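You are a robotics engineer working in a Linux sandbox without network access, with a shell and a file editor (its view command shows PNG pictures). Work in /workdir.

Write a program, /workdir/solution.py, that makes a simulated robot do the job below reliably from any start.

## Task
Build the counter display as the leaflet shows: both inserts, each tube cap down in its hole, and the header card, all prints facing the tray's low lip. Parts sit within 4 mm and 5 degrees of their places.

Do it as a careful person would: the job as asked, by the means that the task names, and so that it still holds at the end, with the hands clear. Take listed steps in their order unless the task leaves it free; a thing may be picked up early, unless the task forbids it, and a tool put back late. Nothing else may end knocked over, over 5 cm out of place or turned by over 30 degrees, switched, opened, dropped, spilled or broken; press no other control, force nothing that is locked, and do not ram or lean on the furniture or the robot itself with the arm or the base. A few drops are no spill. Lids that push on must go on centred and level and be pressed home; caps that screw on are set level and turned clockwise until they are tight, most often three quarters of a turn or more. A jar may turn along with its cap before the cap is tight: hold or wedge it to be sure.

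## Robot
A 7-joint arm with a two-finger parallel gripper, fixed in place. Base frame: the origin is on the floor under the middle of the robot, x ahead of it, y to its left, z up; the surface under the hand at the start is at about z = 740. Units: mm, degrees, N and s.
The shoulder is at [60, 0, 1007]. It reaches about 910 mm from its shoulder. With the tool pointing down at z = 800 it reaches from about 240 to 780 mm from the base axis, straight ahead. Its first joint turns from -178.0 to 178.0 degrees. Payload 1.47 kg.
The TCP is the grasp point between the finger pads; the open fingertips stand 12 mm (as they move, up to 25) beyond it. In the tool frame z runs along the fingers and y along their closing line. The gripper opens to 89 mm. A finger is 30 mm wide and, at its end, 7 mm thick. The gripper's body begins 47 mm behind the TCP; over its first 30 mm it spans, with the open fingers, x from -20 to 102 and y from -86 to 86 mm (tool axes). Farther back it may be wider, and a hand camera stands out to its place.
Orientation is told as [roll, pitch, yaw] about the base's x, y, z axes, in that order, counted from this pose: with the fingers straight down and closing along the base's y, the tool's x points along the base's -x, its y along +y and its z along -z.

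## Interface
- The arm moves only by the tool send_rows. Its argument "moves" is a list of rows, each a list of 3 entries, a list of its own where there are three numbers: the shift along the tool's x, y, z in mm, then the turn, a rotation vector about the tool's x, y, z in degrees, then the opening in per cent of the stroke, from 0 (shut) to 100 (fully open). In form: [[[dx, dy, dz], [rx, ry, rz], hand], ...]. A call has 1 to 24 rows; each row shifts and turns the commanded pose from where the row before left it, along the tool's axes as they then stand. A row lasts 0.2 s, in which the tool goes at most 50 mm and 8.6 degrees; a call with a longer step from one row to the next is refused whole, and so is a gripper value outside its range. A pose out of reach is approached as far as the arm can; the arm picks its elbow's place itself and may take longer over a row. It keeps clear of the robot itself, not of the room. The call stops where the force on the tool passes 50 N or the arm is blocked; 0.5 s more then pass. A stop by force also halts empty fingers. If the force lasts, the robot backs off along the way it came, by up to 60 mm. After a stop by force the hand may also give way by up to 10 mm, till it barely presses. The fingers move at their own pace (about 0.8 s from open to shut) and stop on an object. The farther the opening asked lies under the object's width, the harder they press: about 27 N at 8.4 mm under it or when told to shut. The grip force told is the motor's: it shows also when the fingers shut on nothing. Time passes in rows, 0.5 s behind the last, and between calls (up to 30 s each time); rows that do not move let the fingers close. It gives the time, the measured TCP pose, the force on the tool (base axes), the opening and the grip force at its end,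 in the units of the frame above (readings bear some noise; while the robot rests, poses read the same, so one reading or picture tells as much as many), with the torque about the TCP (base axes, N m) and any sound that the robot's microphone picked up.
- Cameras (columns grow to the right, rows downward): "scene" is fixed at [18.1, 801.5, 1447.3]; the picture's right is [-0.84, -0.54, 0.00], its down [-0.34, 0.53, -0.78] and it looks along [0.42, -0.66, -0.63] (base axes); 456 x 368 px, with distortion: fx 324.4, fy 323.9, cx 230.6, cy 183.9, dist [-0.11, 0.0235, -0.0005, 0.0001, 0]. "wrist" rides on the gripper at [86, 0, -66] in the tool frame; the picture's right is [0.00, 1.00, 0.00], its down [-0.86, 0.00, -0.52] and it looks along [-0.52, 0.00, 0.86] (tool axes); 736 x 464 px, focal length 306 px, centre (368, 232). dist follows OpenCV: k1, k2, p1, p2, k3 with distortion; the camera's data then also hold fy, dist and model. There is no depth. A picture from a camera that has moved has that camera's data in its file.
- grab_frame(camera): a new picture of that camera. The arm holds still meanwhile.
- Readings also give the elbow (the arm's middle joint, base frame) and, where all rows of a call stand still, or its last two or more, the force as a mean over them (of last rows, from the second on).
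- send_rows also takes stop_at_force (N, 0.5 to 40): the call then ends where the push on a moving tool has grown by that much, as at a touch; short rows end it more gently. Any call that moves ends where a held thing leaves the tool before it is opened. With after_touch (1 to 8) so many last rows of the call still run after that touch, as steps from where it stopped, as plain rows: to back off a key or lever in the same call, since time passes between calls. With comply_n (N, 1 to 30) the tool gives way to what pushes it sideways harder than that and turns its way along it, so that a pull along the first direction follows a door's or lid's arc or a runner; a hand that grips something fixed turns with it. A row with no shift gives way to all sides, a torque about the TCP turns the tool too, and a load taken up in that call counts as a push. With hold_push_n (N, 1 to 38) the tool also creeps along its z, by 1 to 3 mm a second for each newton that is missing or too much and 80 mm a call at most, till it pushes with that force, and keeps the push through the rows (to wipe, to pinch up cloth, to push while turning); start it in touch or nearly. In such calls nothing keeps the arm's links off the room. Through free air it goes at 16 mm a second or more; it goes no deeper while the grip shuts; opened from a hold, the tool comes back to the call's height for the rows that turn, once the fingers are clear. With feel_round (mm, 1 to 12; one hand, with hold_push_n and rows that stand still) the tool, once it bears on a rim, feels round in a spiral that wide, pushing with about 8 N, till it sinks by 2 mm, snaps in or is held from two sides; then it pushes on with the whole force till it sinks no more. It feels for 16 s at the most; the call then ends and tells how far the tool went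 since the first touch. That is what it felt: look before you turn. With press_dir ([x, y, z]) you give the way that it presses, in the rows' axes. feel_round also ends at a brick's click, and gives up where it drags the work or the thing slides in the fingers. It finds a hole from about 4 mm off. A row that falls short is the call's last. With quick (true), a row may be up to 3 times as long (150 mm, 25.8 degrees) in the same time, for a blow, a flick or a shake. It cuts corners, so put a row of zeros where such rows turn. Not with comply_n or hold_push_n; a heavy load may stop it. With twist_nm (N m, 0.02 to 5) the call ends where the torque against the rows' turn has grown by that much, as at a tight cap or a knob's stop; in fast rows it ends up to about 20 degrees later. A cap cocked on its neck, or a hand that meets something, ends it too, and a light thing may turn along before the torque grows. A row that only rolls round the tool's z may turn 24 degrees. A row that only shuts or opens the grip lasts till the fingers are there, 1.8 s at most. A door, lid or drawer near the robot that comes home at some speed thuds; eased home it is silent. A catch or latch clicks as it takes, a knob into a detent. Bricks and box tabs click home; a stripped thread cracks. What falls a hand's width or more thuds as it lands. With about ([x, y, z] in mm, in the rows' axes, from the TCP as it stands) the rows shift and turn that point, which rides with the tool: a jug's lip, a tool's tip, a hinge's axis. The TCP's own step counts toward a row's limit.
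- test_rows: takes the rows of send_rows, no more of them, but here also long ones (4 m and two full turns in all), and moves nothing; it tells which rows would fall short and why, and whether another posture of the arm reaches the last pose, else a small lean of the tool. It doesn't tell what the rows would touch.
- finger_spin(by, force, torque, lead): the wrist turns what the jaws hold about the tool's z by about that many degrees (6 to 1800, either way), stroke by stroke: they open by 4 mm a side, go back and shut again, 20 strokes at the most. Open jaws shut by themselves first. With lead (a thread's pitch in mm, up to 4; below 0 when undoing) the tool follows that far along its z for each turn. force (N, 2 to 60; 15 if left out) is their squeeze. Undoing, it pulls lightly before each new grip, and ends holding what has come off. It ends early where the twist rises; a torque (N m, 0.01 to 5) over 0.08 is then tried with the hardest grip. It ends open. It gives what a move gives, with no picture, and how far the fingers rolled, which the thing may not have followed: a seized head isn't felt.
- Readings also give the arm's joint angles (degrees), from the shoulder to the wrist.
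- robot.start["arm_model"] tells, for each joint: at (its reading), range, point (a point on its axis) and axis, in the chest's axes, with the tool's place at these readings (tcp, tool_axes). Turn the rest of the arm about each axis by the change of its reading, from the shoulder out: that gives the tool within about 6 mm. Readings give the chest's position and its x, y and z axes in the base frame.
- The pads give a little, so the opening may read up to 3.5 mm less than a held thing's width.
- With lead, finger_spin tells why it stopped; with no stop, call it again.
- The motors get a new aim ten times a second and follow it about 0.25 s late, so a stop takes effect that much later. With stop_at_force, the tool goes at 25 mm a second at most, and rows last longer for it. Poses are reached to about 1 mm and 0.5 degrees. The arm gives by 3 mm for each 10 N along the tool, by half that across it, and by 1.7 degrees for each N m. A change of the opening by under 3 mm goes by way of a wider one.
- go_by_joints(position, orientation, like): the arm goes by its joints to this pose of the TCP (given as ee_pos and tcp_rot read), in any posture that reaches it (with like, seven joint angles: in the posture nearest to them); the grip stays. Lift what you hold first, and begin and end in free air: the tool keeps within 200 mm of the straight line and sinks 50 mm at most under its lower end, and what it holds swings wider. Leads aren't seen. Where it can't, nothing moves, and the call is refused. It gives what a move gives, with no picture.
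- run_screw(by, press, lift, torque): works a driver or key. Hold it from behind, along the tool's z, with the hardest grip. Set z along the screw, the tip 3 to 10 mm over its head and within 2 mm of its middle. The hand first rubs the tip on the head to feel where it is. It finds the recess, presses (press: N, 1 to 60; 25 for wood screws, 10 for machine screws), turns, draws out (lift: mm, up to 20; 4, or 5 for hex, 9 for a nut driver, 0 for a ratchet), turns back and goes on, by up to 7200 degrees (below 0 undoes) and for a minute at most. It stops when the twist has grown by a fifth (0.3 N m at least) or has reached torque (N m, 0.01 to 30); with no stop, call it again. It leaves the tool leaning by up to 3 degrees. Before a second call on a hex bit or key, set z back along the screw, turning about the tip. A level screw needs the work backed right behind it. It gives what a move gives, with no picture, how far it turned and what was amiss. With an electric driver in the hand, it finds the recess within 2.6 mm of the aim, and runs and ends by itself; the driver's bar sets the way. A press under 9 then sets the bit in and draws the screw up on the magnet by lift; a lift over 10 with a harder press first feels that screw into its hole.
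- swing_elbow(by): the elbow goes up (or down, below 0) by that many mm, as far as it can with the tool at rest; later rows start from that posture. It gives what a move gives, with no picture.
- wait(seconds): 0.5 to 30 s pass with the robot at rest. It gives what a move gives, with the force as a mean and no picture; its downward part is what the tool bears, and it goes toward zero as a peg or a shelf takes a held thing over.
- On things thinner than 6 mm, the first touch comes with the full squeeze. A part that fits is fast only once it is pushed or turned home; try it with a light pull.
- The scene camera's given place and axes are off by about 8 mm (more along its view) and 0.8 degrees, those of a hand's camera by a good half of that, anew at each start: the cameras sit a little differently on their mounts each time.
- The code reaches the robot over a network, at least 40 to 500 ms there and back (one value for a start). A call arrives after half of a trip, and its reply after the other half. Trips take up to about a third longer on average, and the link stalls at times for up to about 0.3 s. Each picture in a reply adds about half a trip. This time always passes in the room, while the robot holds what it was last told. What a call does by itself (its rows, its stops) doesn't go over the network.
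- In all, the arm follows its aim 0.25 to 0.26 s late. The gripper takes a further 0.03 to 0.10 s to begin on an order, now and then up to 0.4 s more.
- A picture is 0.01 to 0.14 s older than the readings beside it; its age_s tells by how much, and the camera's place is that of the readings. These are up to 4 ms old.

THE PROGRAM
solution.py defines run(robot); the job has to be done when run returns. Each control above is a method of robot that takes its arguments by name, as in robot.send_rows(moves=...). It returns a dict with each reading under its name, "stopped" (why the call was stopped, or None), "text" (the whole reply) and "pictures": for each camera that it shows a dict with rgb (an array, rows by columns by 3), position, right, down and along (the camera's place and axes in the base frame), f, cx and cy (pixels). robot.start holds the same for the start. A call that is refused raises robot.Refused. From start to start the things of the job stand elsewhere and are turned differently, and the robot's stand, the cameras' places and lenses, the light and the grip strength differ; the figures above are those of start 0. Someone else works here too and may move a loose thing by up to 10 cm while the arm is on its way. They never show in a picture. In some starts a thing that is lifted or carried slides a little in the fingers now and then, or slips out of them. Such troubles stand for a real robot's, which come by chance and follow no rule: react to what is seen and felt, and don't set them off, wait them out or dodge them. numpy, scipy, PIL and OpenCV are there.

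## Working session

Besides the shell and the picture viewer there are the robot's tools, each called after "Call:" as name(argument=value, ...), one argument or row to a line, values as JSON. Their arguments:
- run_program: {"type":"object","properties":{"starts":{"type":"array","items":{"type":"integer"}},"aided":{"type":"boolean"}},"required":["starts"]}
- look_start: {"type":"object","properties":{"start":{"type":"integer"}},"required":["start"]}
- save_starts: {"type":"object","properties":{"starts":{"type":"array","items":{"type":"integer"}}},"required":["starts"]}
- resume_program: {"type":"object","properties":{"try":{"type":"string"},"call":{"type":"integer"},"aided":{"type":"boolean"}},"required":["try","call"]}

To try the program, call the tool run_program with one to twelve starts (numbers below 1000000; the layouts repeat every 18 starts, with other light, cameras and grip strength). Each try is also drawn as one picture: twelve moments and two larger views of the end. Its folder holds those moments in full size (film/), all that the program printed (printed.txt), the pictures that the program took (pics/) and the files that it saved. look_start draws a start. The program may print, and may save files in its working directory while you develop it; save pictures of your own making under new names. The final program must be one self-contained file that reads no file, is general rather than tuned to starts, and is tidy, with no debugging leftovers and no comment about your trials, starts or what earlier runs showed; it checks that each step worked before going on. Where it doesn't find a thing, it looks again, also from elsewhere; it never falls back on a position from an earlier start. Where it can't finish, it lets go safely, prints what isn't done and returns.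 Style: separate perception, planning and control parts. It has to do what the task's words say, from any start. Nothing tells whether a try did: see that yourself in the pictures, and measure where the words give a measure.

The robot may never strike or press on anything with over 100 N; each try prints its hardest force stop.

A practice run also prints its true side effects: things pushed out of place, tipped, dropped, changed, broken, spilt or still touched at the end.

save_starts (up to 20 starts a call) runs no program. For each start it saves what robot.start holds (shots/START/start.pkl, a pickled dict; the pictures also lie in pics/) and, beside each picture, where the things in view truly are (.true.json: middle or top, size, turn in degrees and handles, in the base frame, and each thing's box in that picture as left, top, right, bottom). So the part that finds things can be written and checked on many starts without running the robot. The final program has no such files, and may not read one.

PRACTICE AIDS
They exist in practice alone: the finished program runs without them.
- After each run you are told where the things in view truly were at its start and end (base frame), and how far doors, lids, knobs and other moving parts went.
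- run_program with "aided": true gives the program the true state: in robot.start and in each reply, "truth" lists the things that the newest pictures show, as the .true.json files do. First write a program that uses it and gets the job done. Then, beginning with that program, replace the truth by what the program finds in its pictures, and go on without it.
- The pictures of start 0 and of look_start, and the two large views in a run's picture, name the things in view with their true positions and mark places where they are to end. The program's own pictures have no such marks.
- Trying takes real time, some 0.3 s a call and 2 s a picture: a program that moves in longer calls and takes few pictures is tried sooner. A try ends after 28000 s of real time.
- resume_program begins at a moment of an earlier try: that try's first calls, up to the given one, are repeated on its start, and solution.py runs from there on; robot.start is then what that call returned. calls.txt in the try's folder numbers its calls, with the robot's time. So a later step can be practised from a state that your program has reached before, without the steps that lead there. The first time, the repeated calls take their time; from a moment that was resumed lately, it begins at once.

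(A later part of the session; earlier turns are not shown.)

View /workdir/runs/047_start208/film.png

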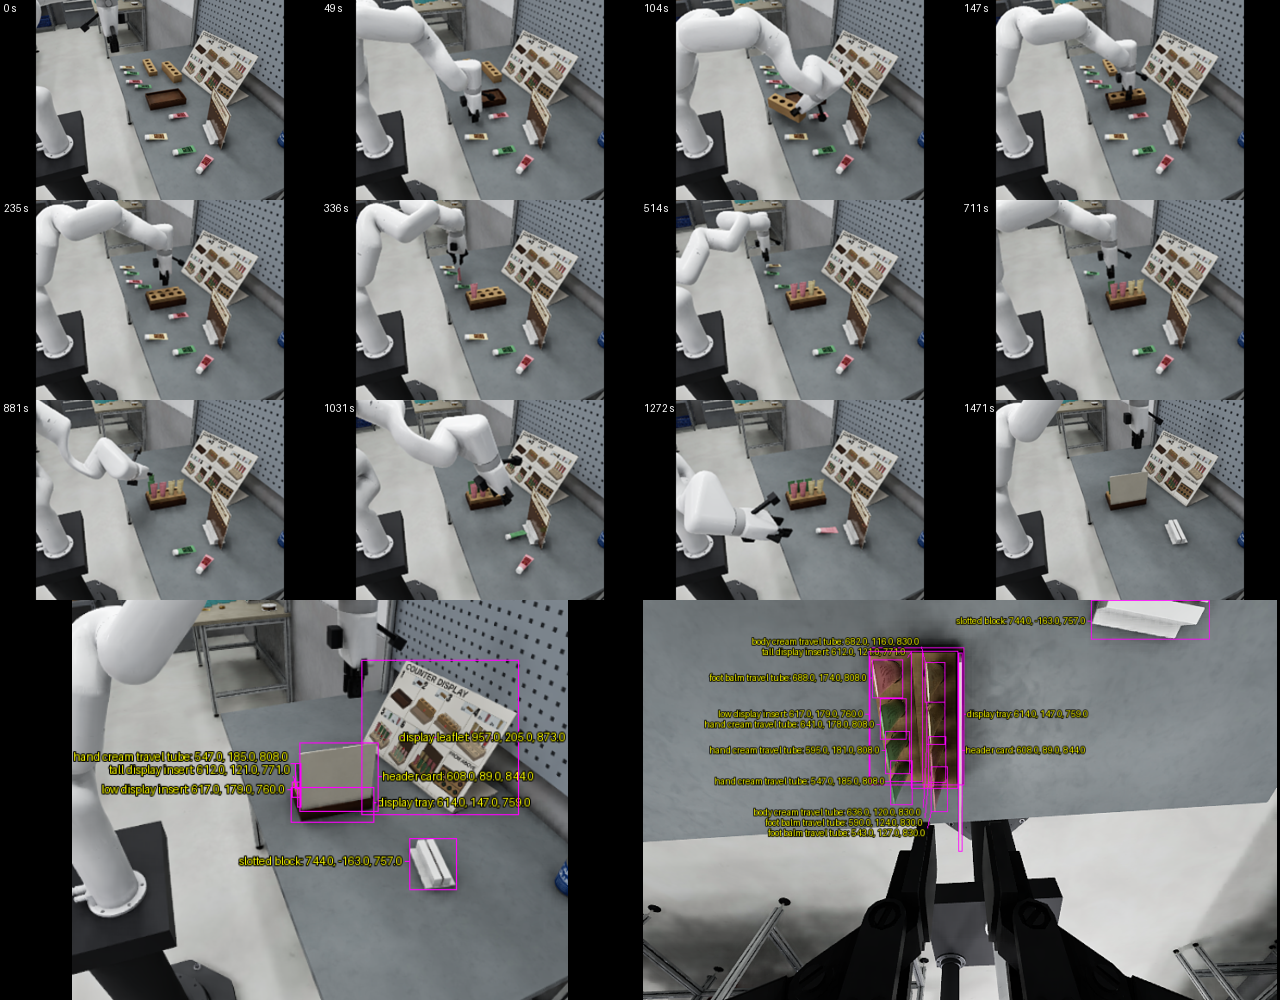

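View /workdir/runs/047_start211/film.png

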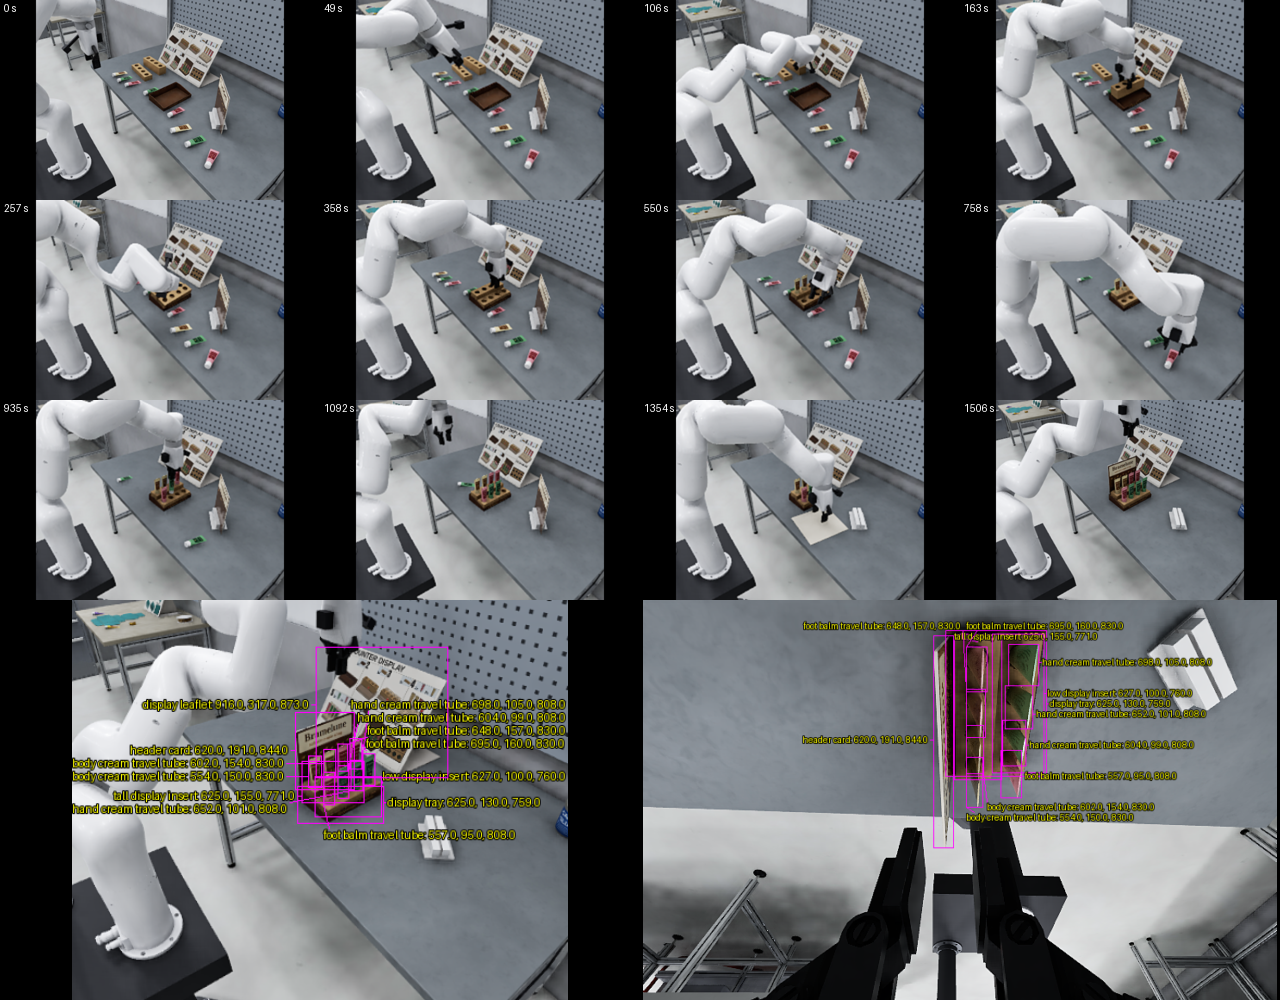

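```bash
cd /workdir && head -5 runs/047_start211/calls.txt | cut -c1-400; echo ...; for d in runs/047_start2*; do echo "== $d"; grep -n -i -E "thud|left the|leaves|slip|drop|lost|fell" $d/calls.txt | cut -c1-260; done; echo; cat runs/047_start2*/calls.txt | sed -E 's/[-0-9.]+/N/g' | sort | uniq -c | sort -rn | head -30 | cut -c1-260
```

```text
1 1.7 s send_rows
2 5.2 s go_by_joints
3 6.4 s wait
4 6.7 s grab_frame
5 8.7 s go_by_joints
...
== runs/047_start200
== runs/047_start201
== runs/047_start202
== runs/047_start203
== runs/047_start204
== runs/047_start205
== runs/047_start206
== runs/047_start207
== runs/047_start208
== runs/047_start209
== runs/047_start210
== runs/047_start211

   3395 N N s send_rows
   2166 N N s go_by_joints
   1391 N N s wait
    944 N N s grab_frame
```

View /workdir/runs/047_start207/film.png

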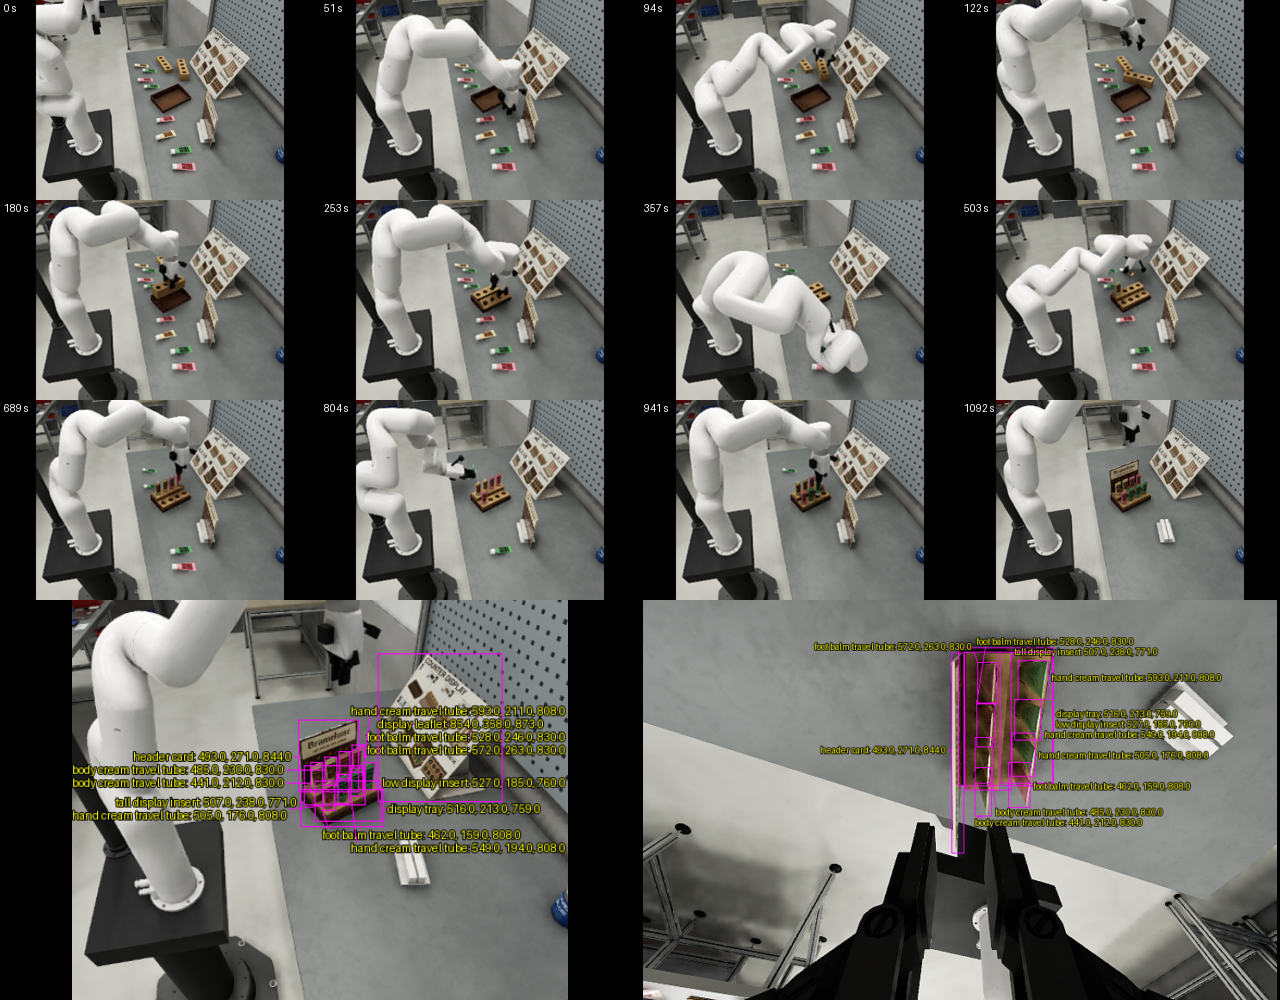

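View /workdir/runs/047_start209/film.png

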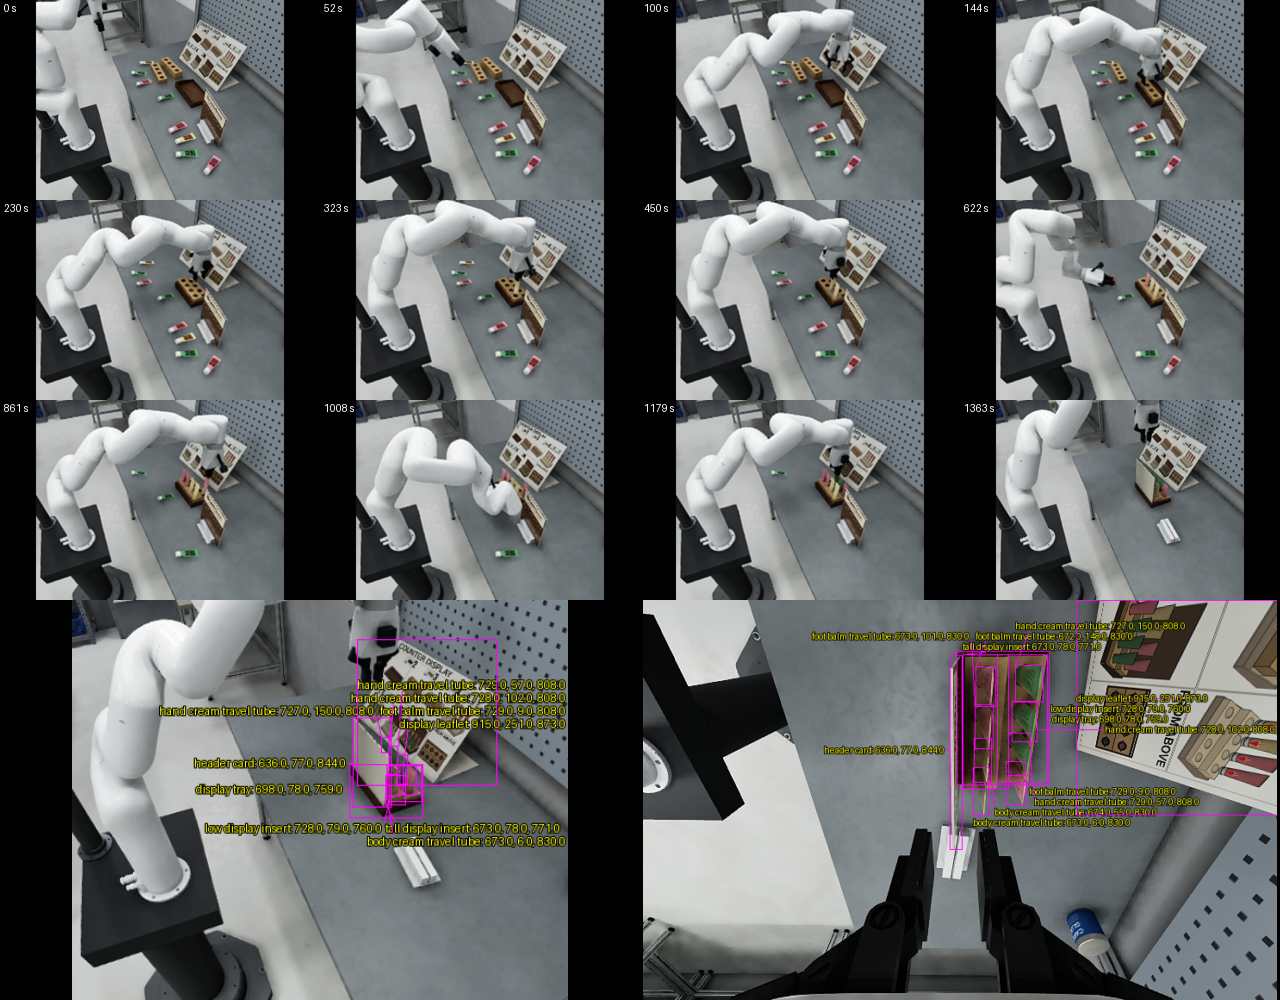

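```bash
cd /workdir && ls runs/047_start208/pics | head -8 && for d in runs/047_start2*; do echo "$d scene=$(ls $d/pics | grep -c 'scene.*png') wrist=$(ls $d/pics | grep -c 'wrist.*png')"; done
cat > /tmp/mont.py <<'EOF'
import sys, glob, os
from PIL import Image, ImageDraw
def sheet(run, lo, hi, out, cols=8, w=240):
    fs = sorted(glob.glob(f'/workdir/runs/{run}/pics/*.png'))[lo:hi]
    h = int(w*0.66)
    rows = (len(fs)+cols-1)//cols
    S = Image.new('RGB', (cols*w, rows*h))
    d = ImageDraw.Draw(S)
    for i, f in enumerate(fs):
        im = Image.open(f).convert('RGB').resize((w, h))
        S.paste(im, ((i % cols)*w, (i//cols)*h))
        d.text(((i % cols)*w+3, (i//cols)*h+2), os.path.basename(f)[:-4], fill=(255, 255, 0))
    S.save(out)
sheet('047_start208', 60, 124, '/tmp/s208b.png')
sheet('047_start207', 8, 40, '/tmp/s207a.png')
sheet('047_start209', 20, 80, '/tmp/s209.png')
sheet('047_start211', 60, 108, '/tmp/s211b.png')
EOF
python3 /tmp/mont.py
```

```text
000_scene.json
000_scene.png
000_wrist.json
000_wrist.png
003_wrist.json
003_wrist.png
007_wrist.json
007_wrist.png
runs/047_start200 scene=1 wrist=69
runs/047_start201 scene=1 wrist=68
runs/047_start202 scene=1 wrist=66
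runs/047_start203 scene=1 wrist=68
runs/047_start204 scene=1 wrist=73
runs/047_start205 scene=1 wrist=77
runs/047_start206 scene=1 wrist=71
runs/047_start207 scene=1 wrist=86
runs/047_start208 scene=1 wrist=125
runs/047_start209 scene=1 wrist=80
runs/047_start210 scene=1 wrist=65
runs/047_start211 scene=1 wrist=108
```

View /tmp/s208b.png

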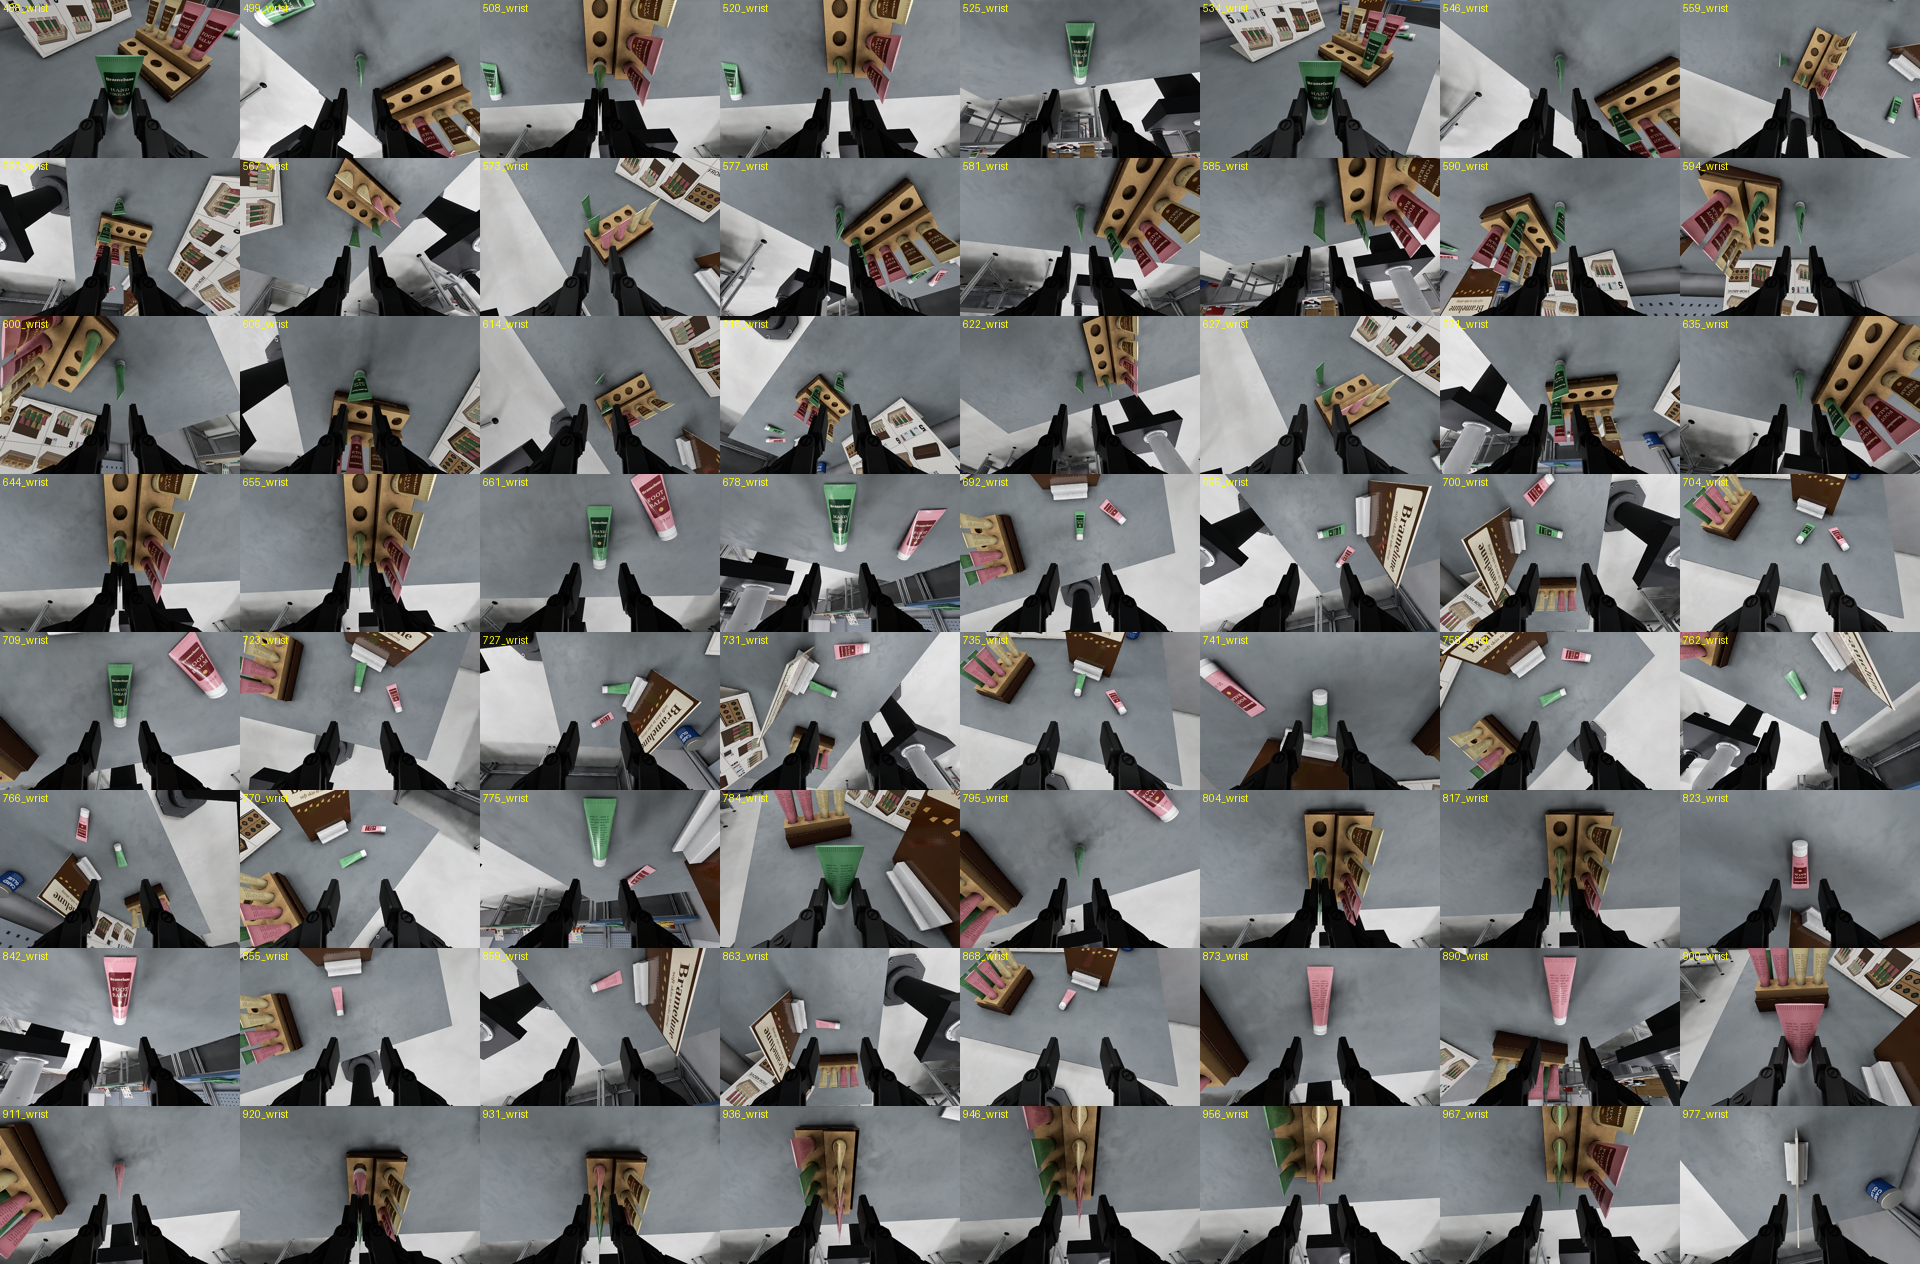

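View /tmp/s207a.png

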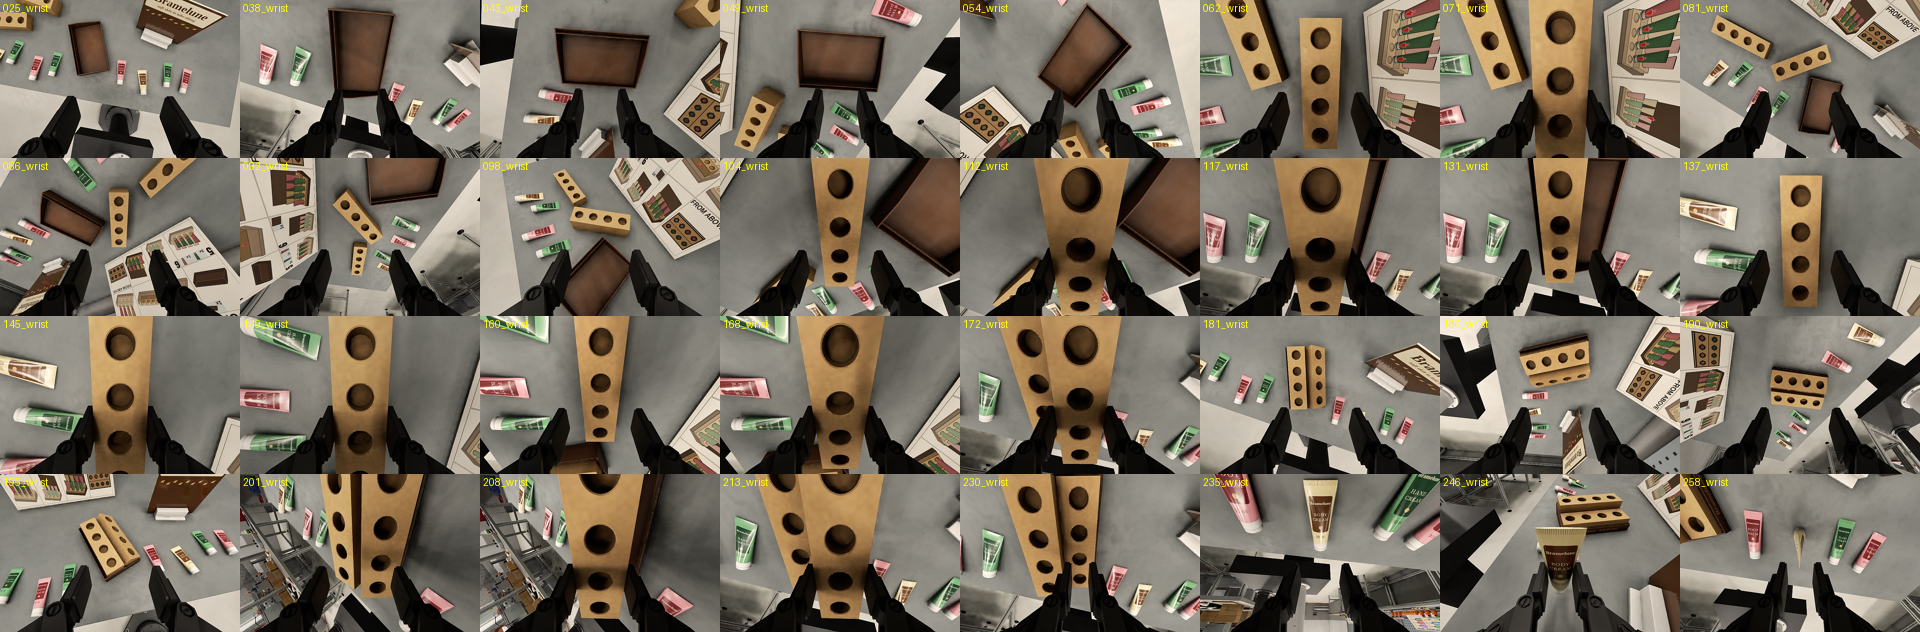

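View /tmp/s209.png

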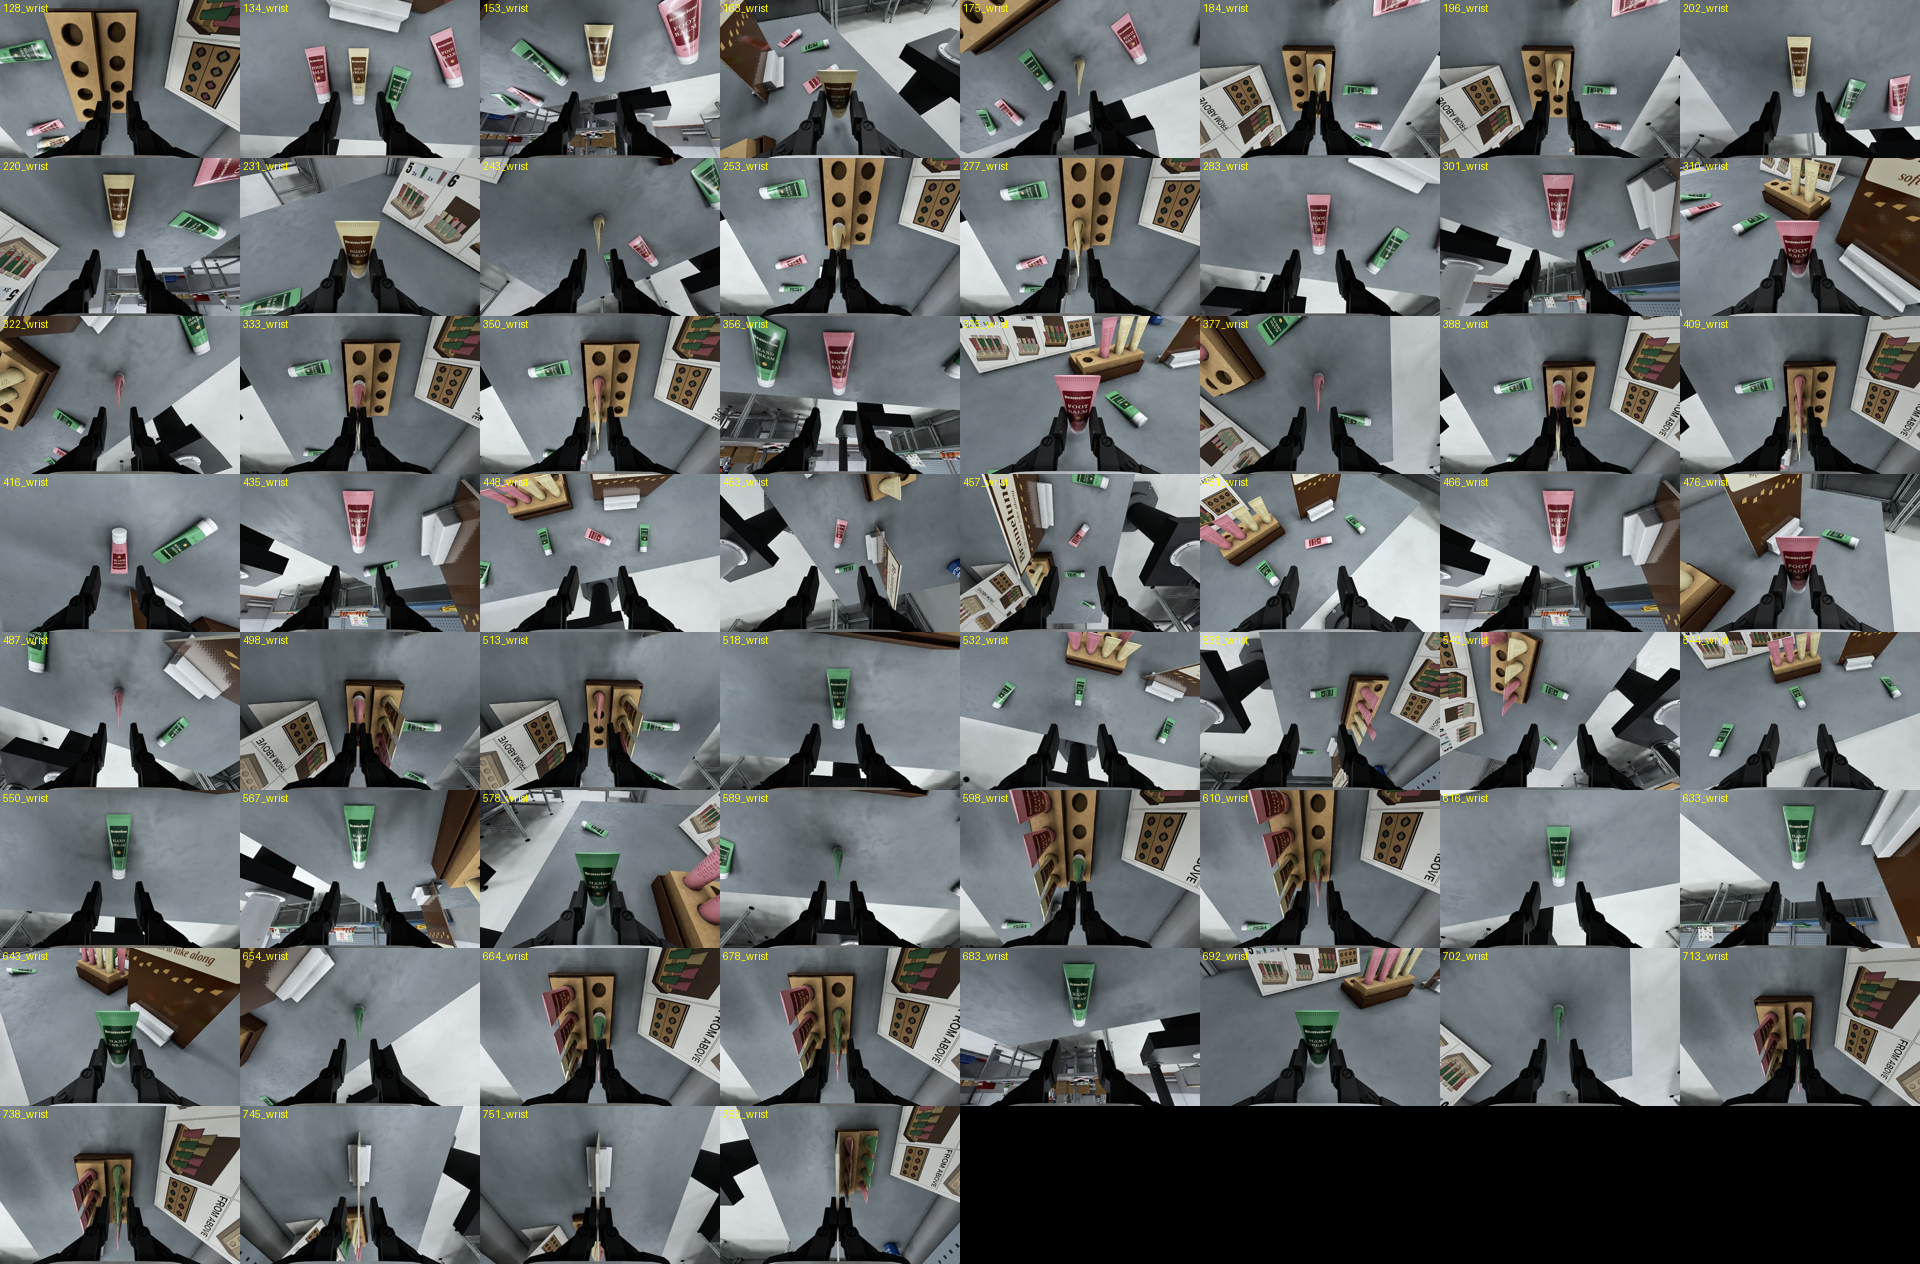

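View /tmp/s211b.png

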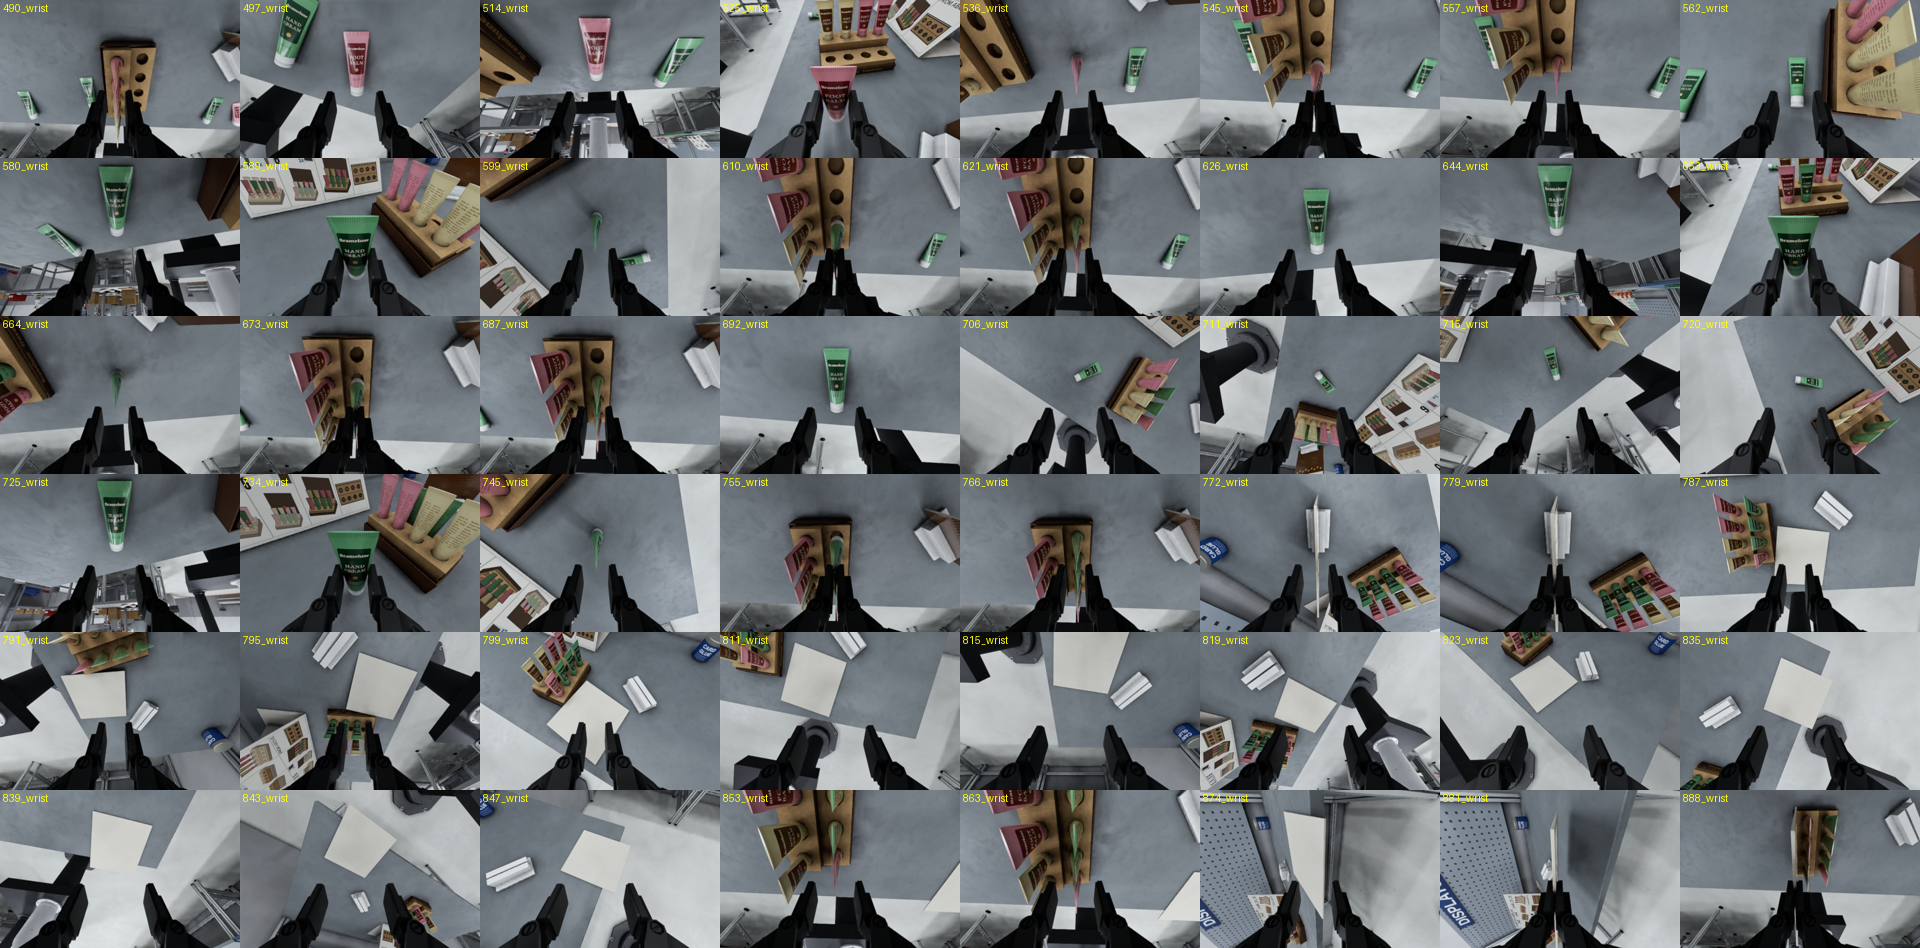

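```bash
cd /workdir && cat >> /tmp/mont.py <<'EOF'
for a, b in ((200, 201), (202, 203), (204, 205), (206, 210)):
    for s in (a, b):
        sheet(f'047_start{s}', 8, 200, f'/tmp/t{s}.png', cols=12, w=160)
    A, B = Image.open(f'/tmp/t{a}.png'), Image.open(f'/tmp/t{b}.png')
    S = Image.new('RGB', (A.width, A.height+B.height+20), 'white')
    S.paste(A, (0, 0)); S.paste(B, (0, A.height+20))
    S.save(f'/tmp/p{a}_{b}.png')
EOF
python3 /tmp/mont.py; ls /tmp/p2*.png
```

```text
/tmp/p200_201.png
/tmp/p202_203.png
/tmp/p204_205.png
/tmp/p206_210.png
```

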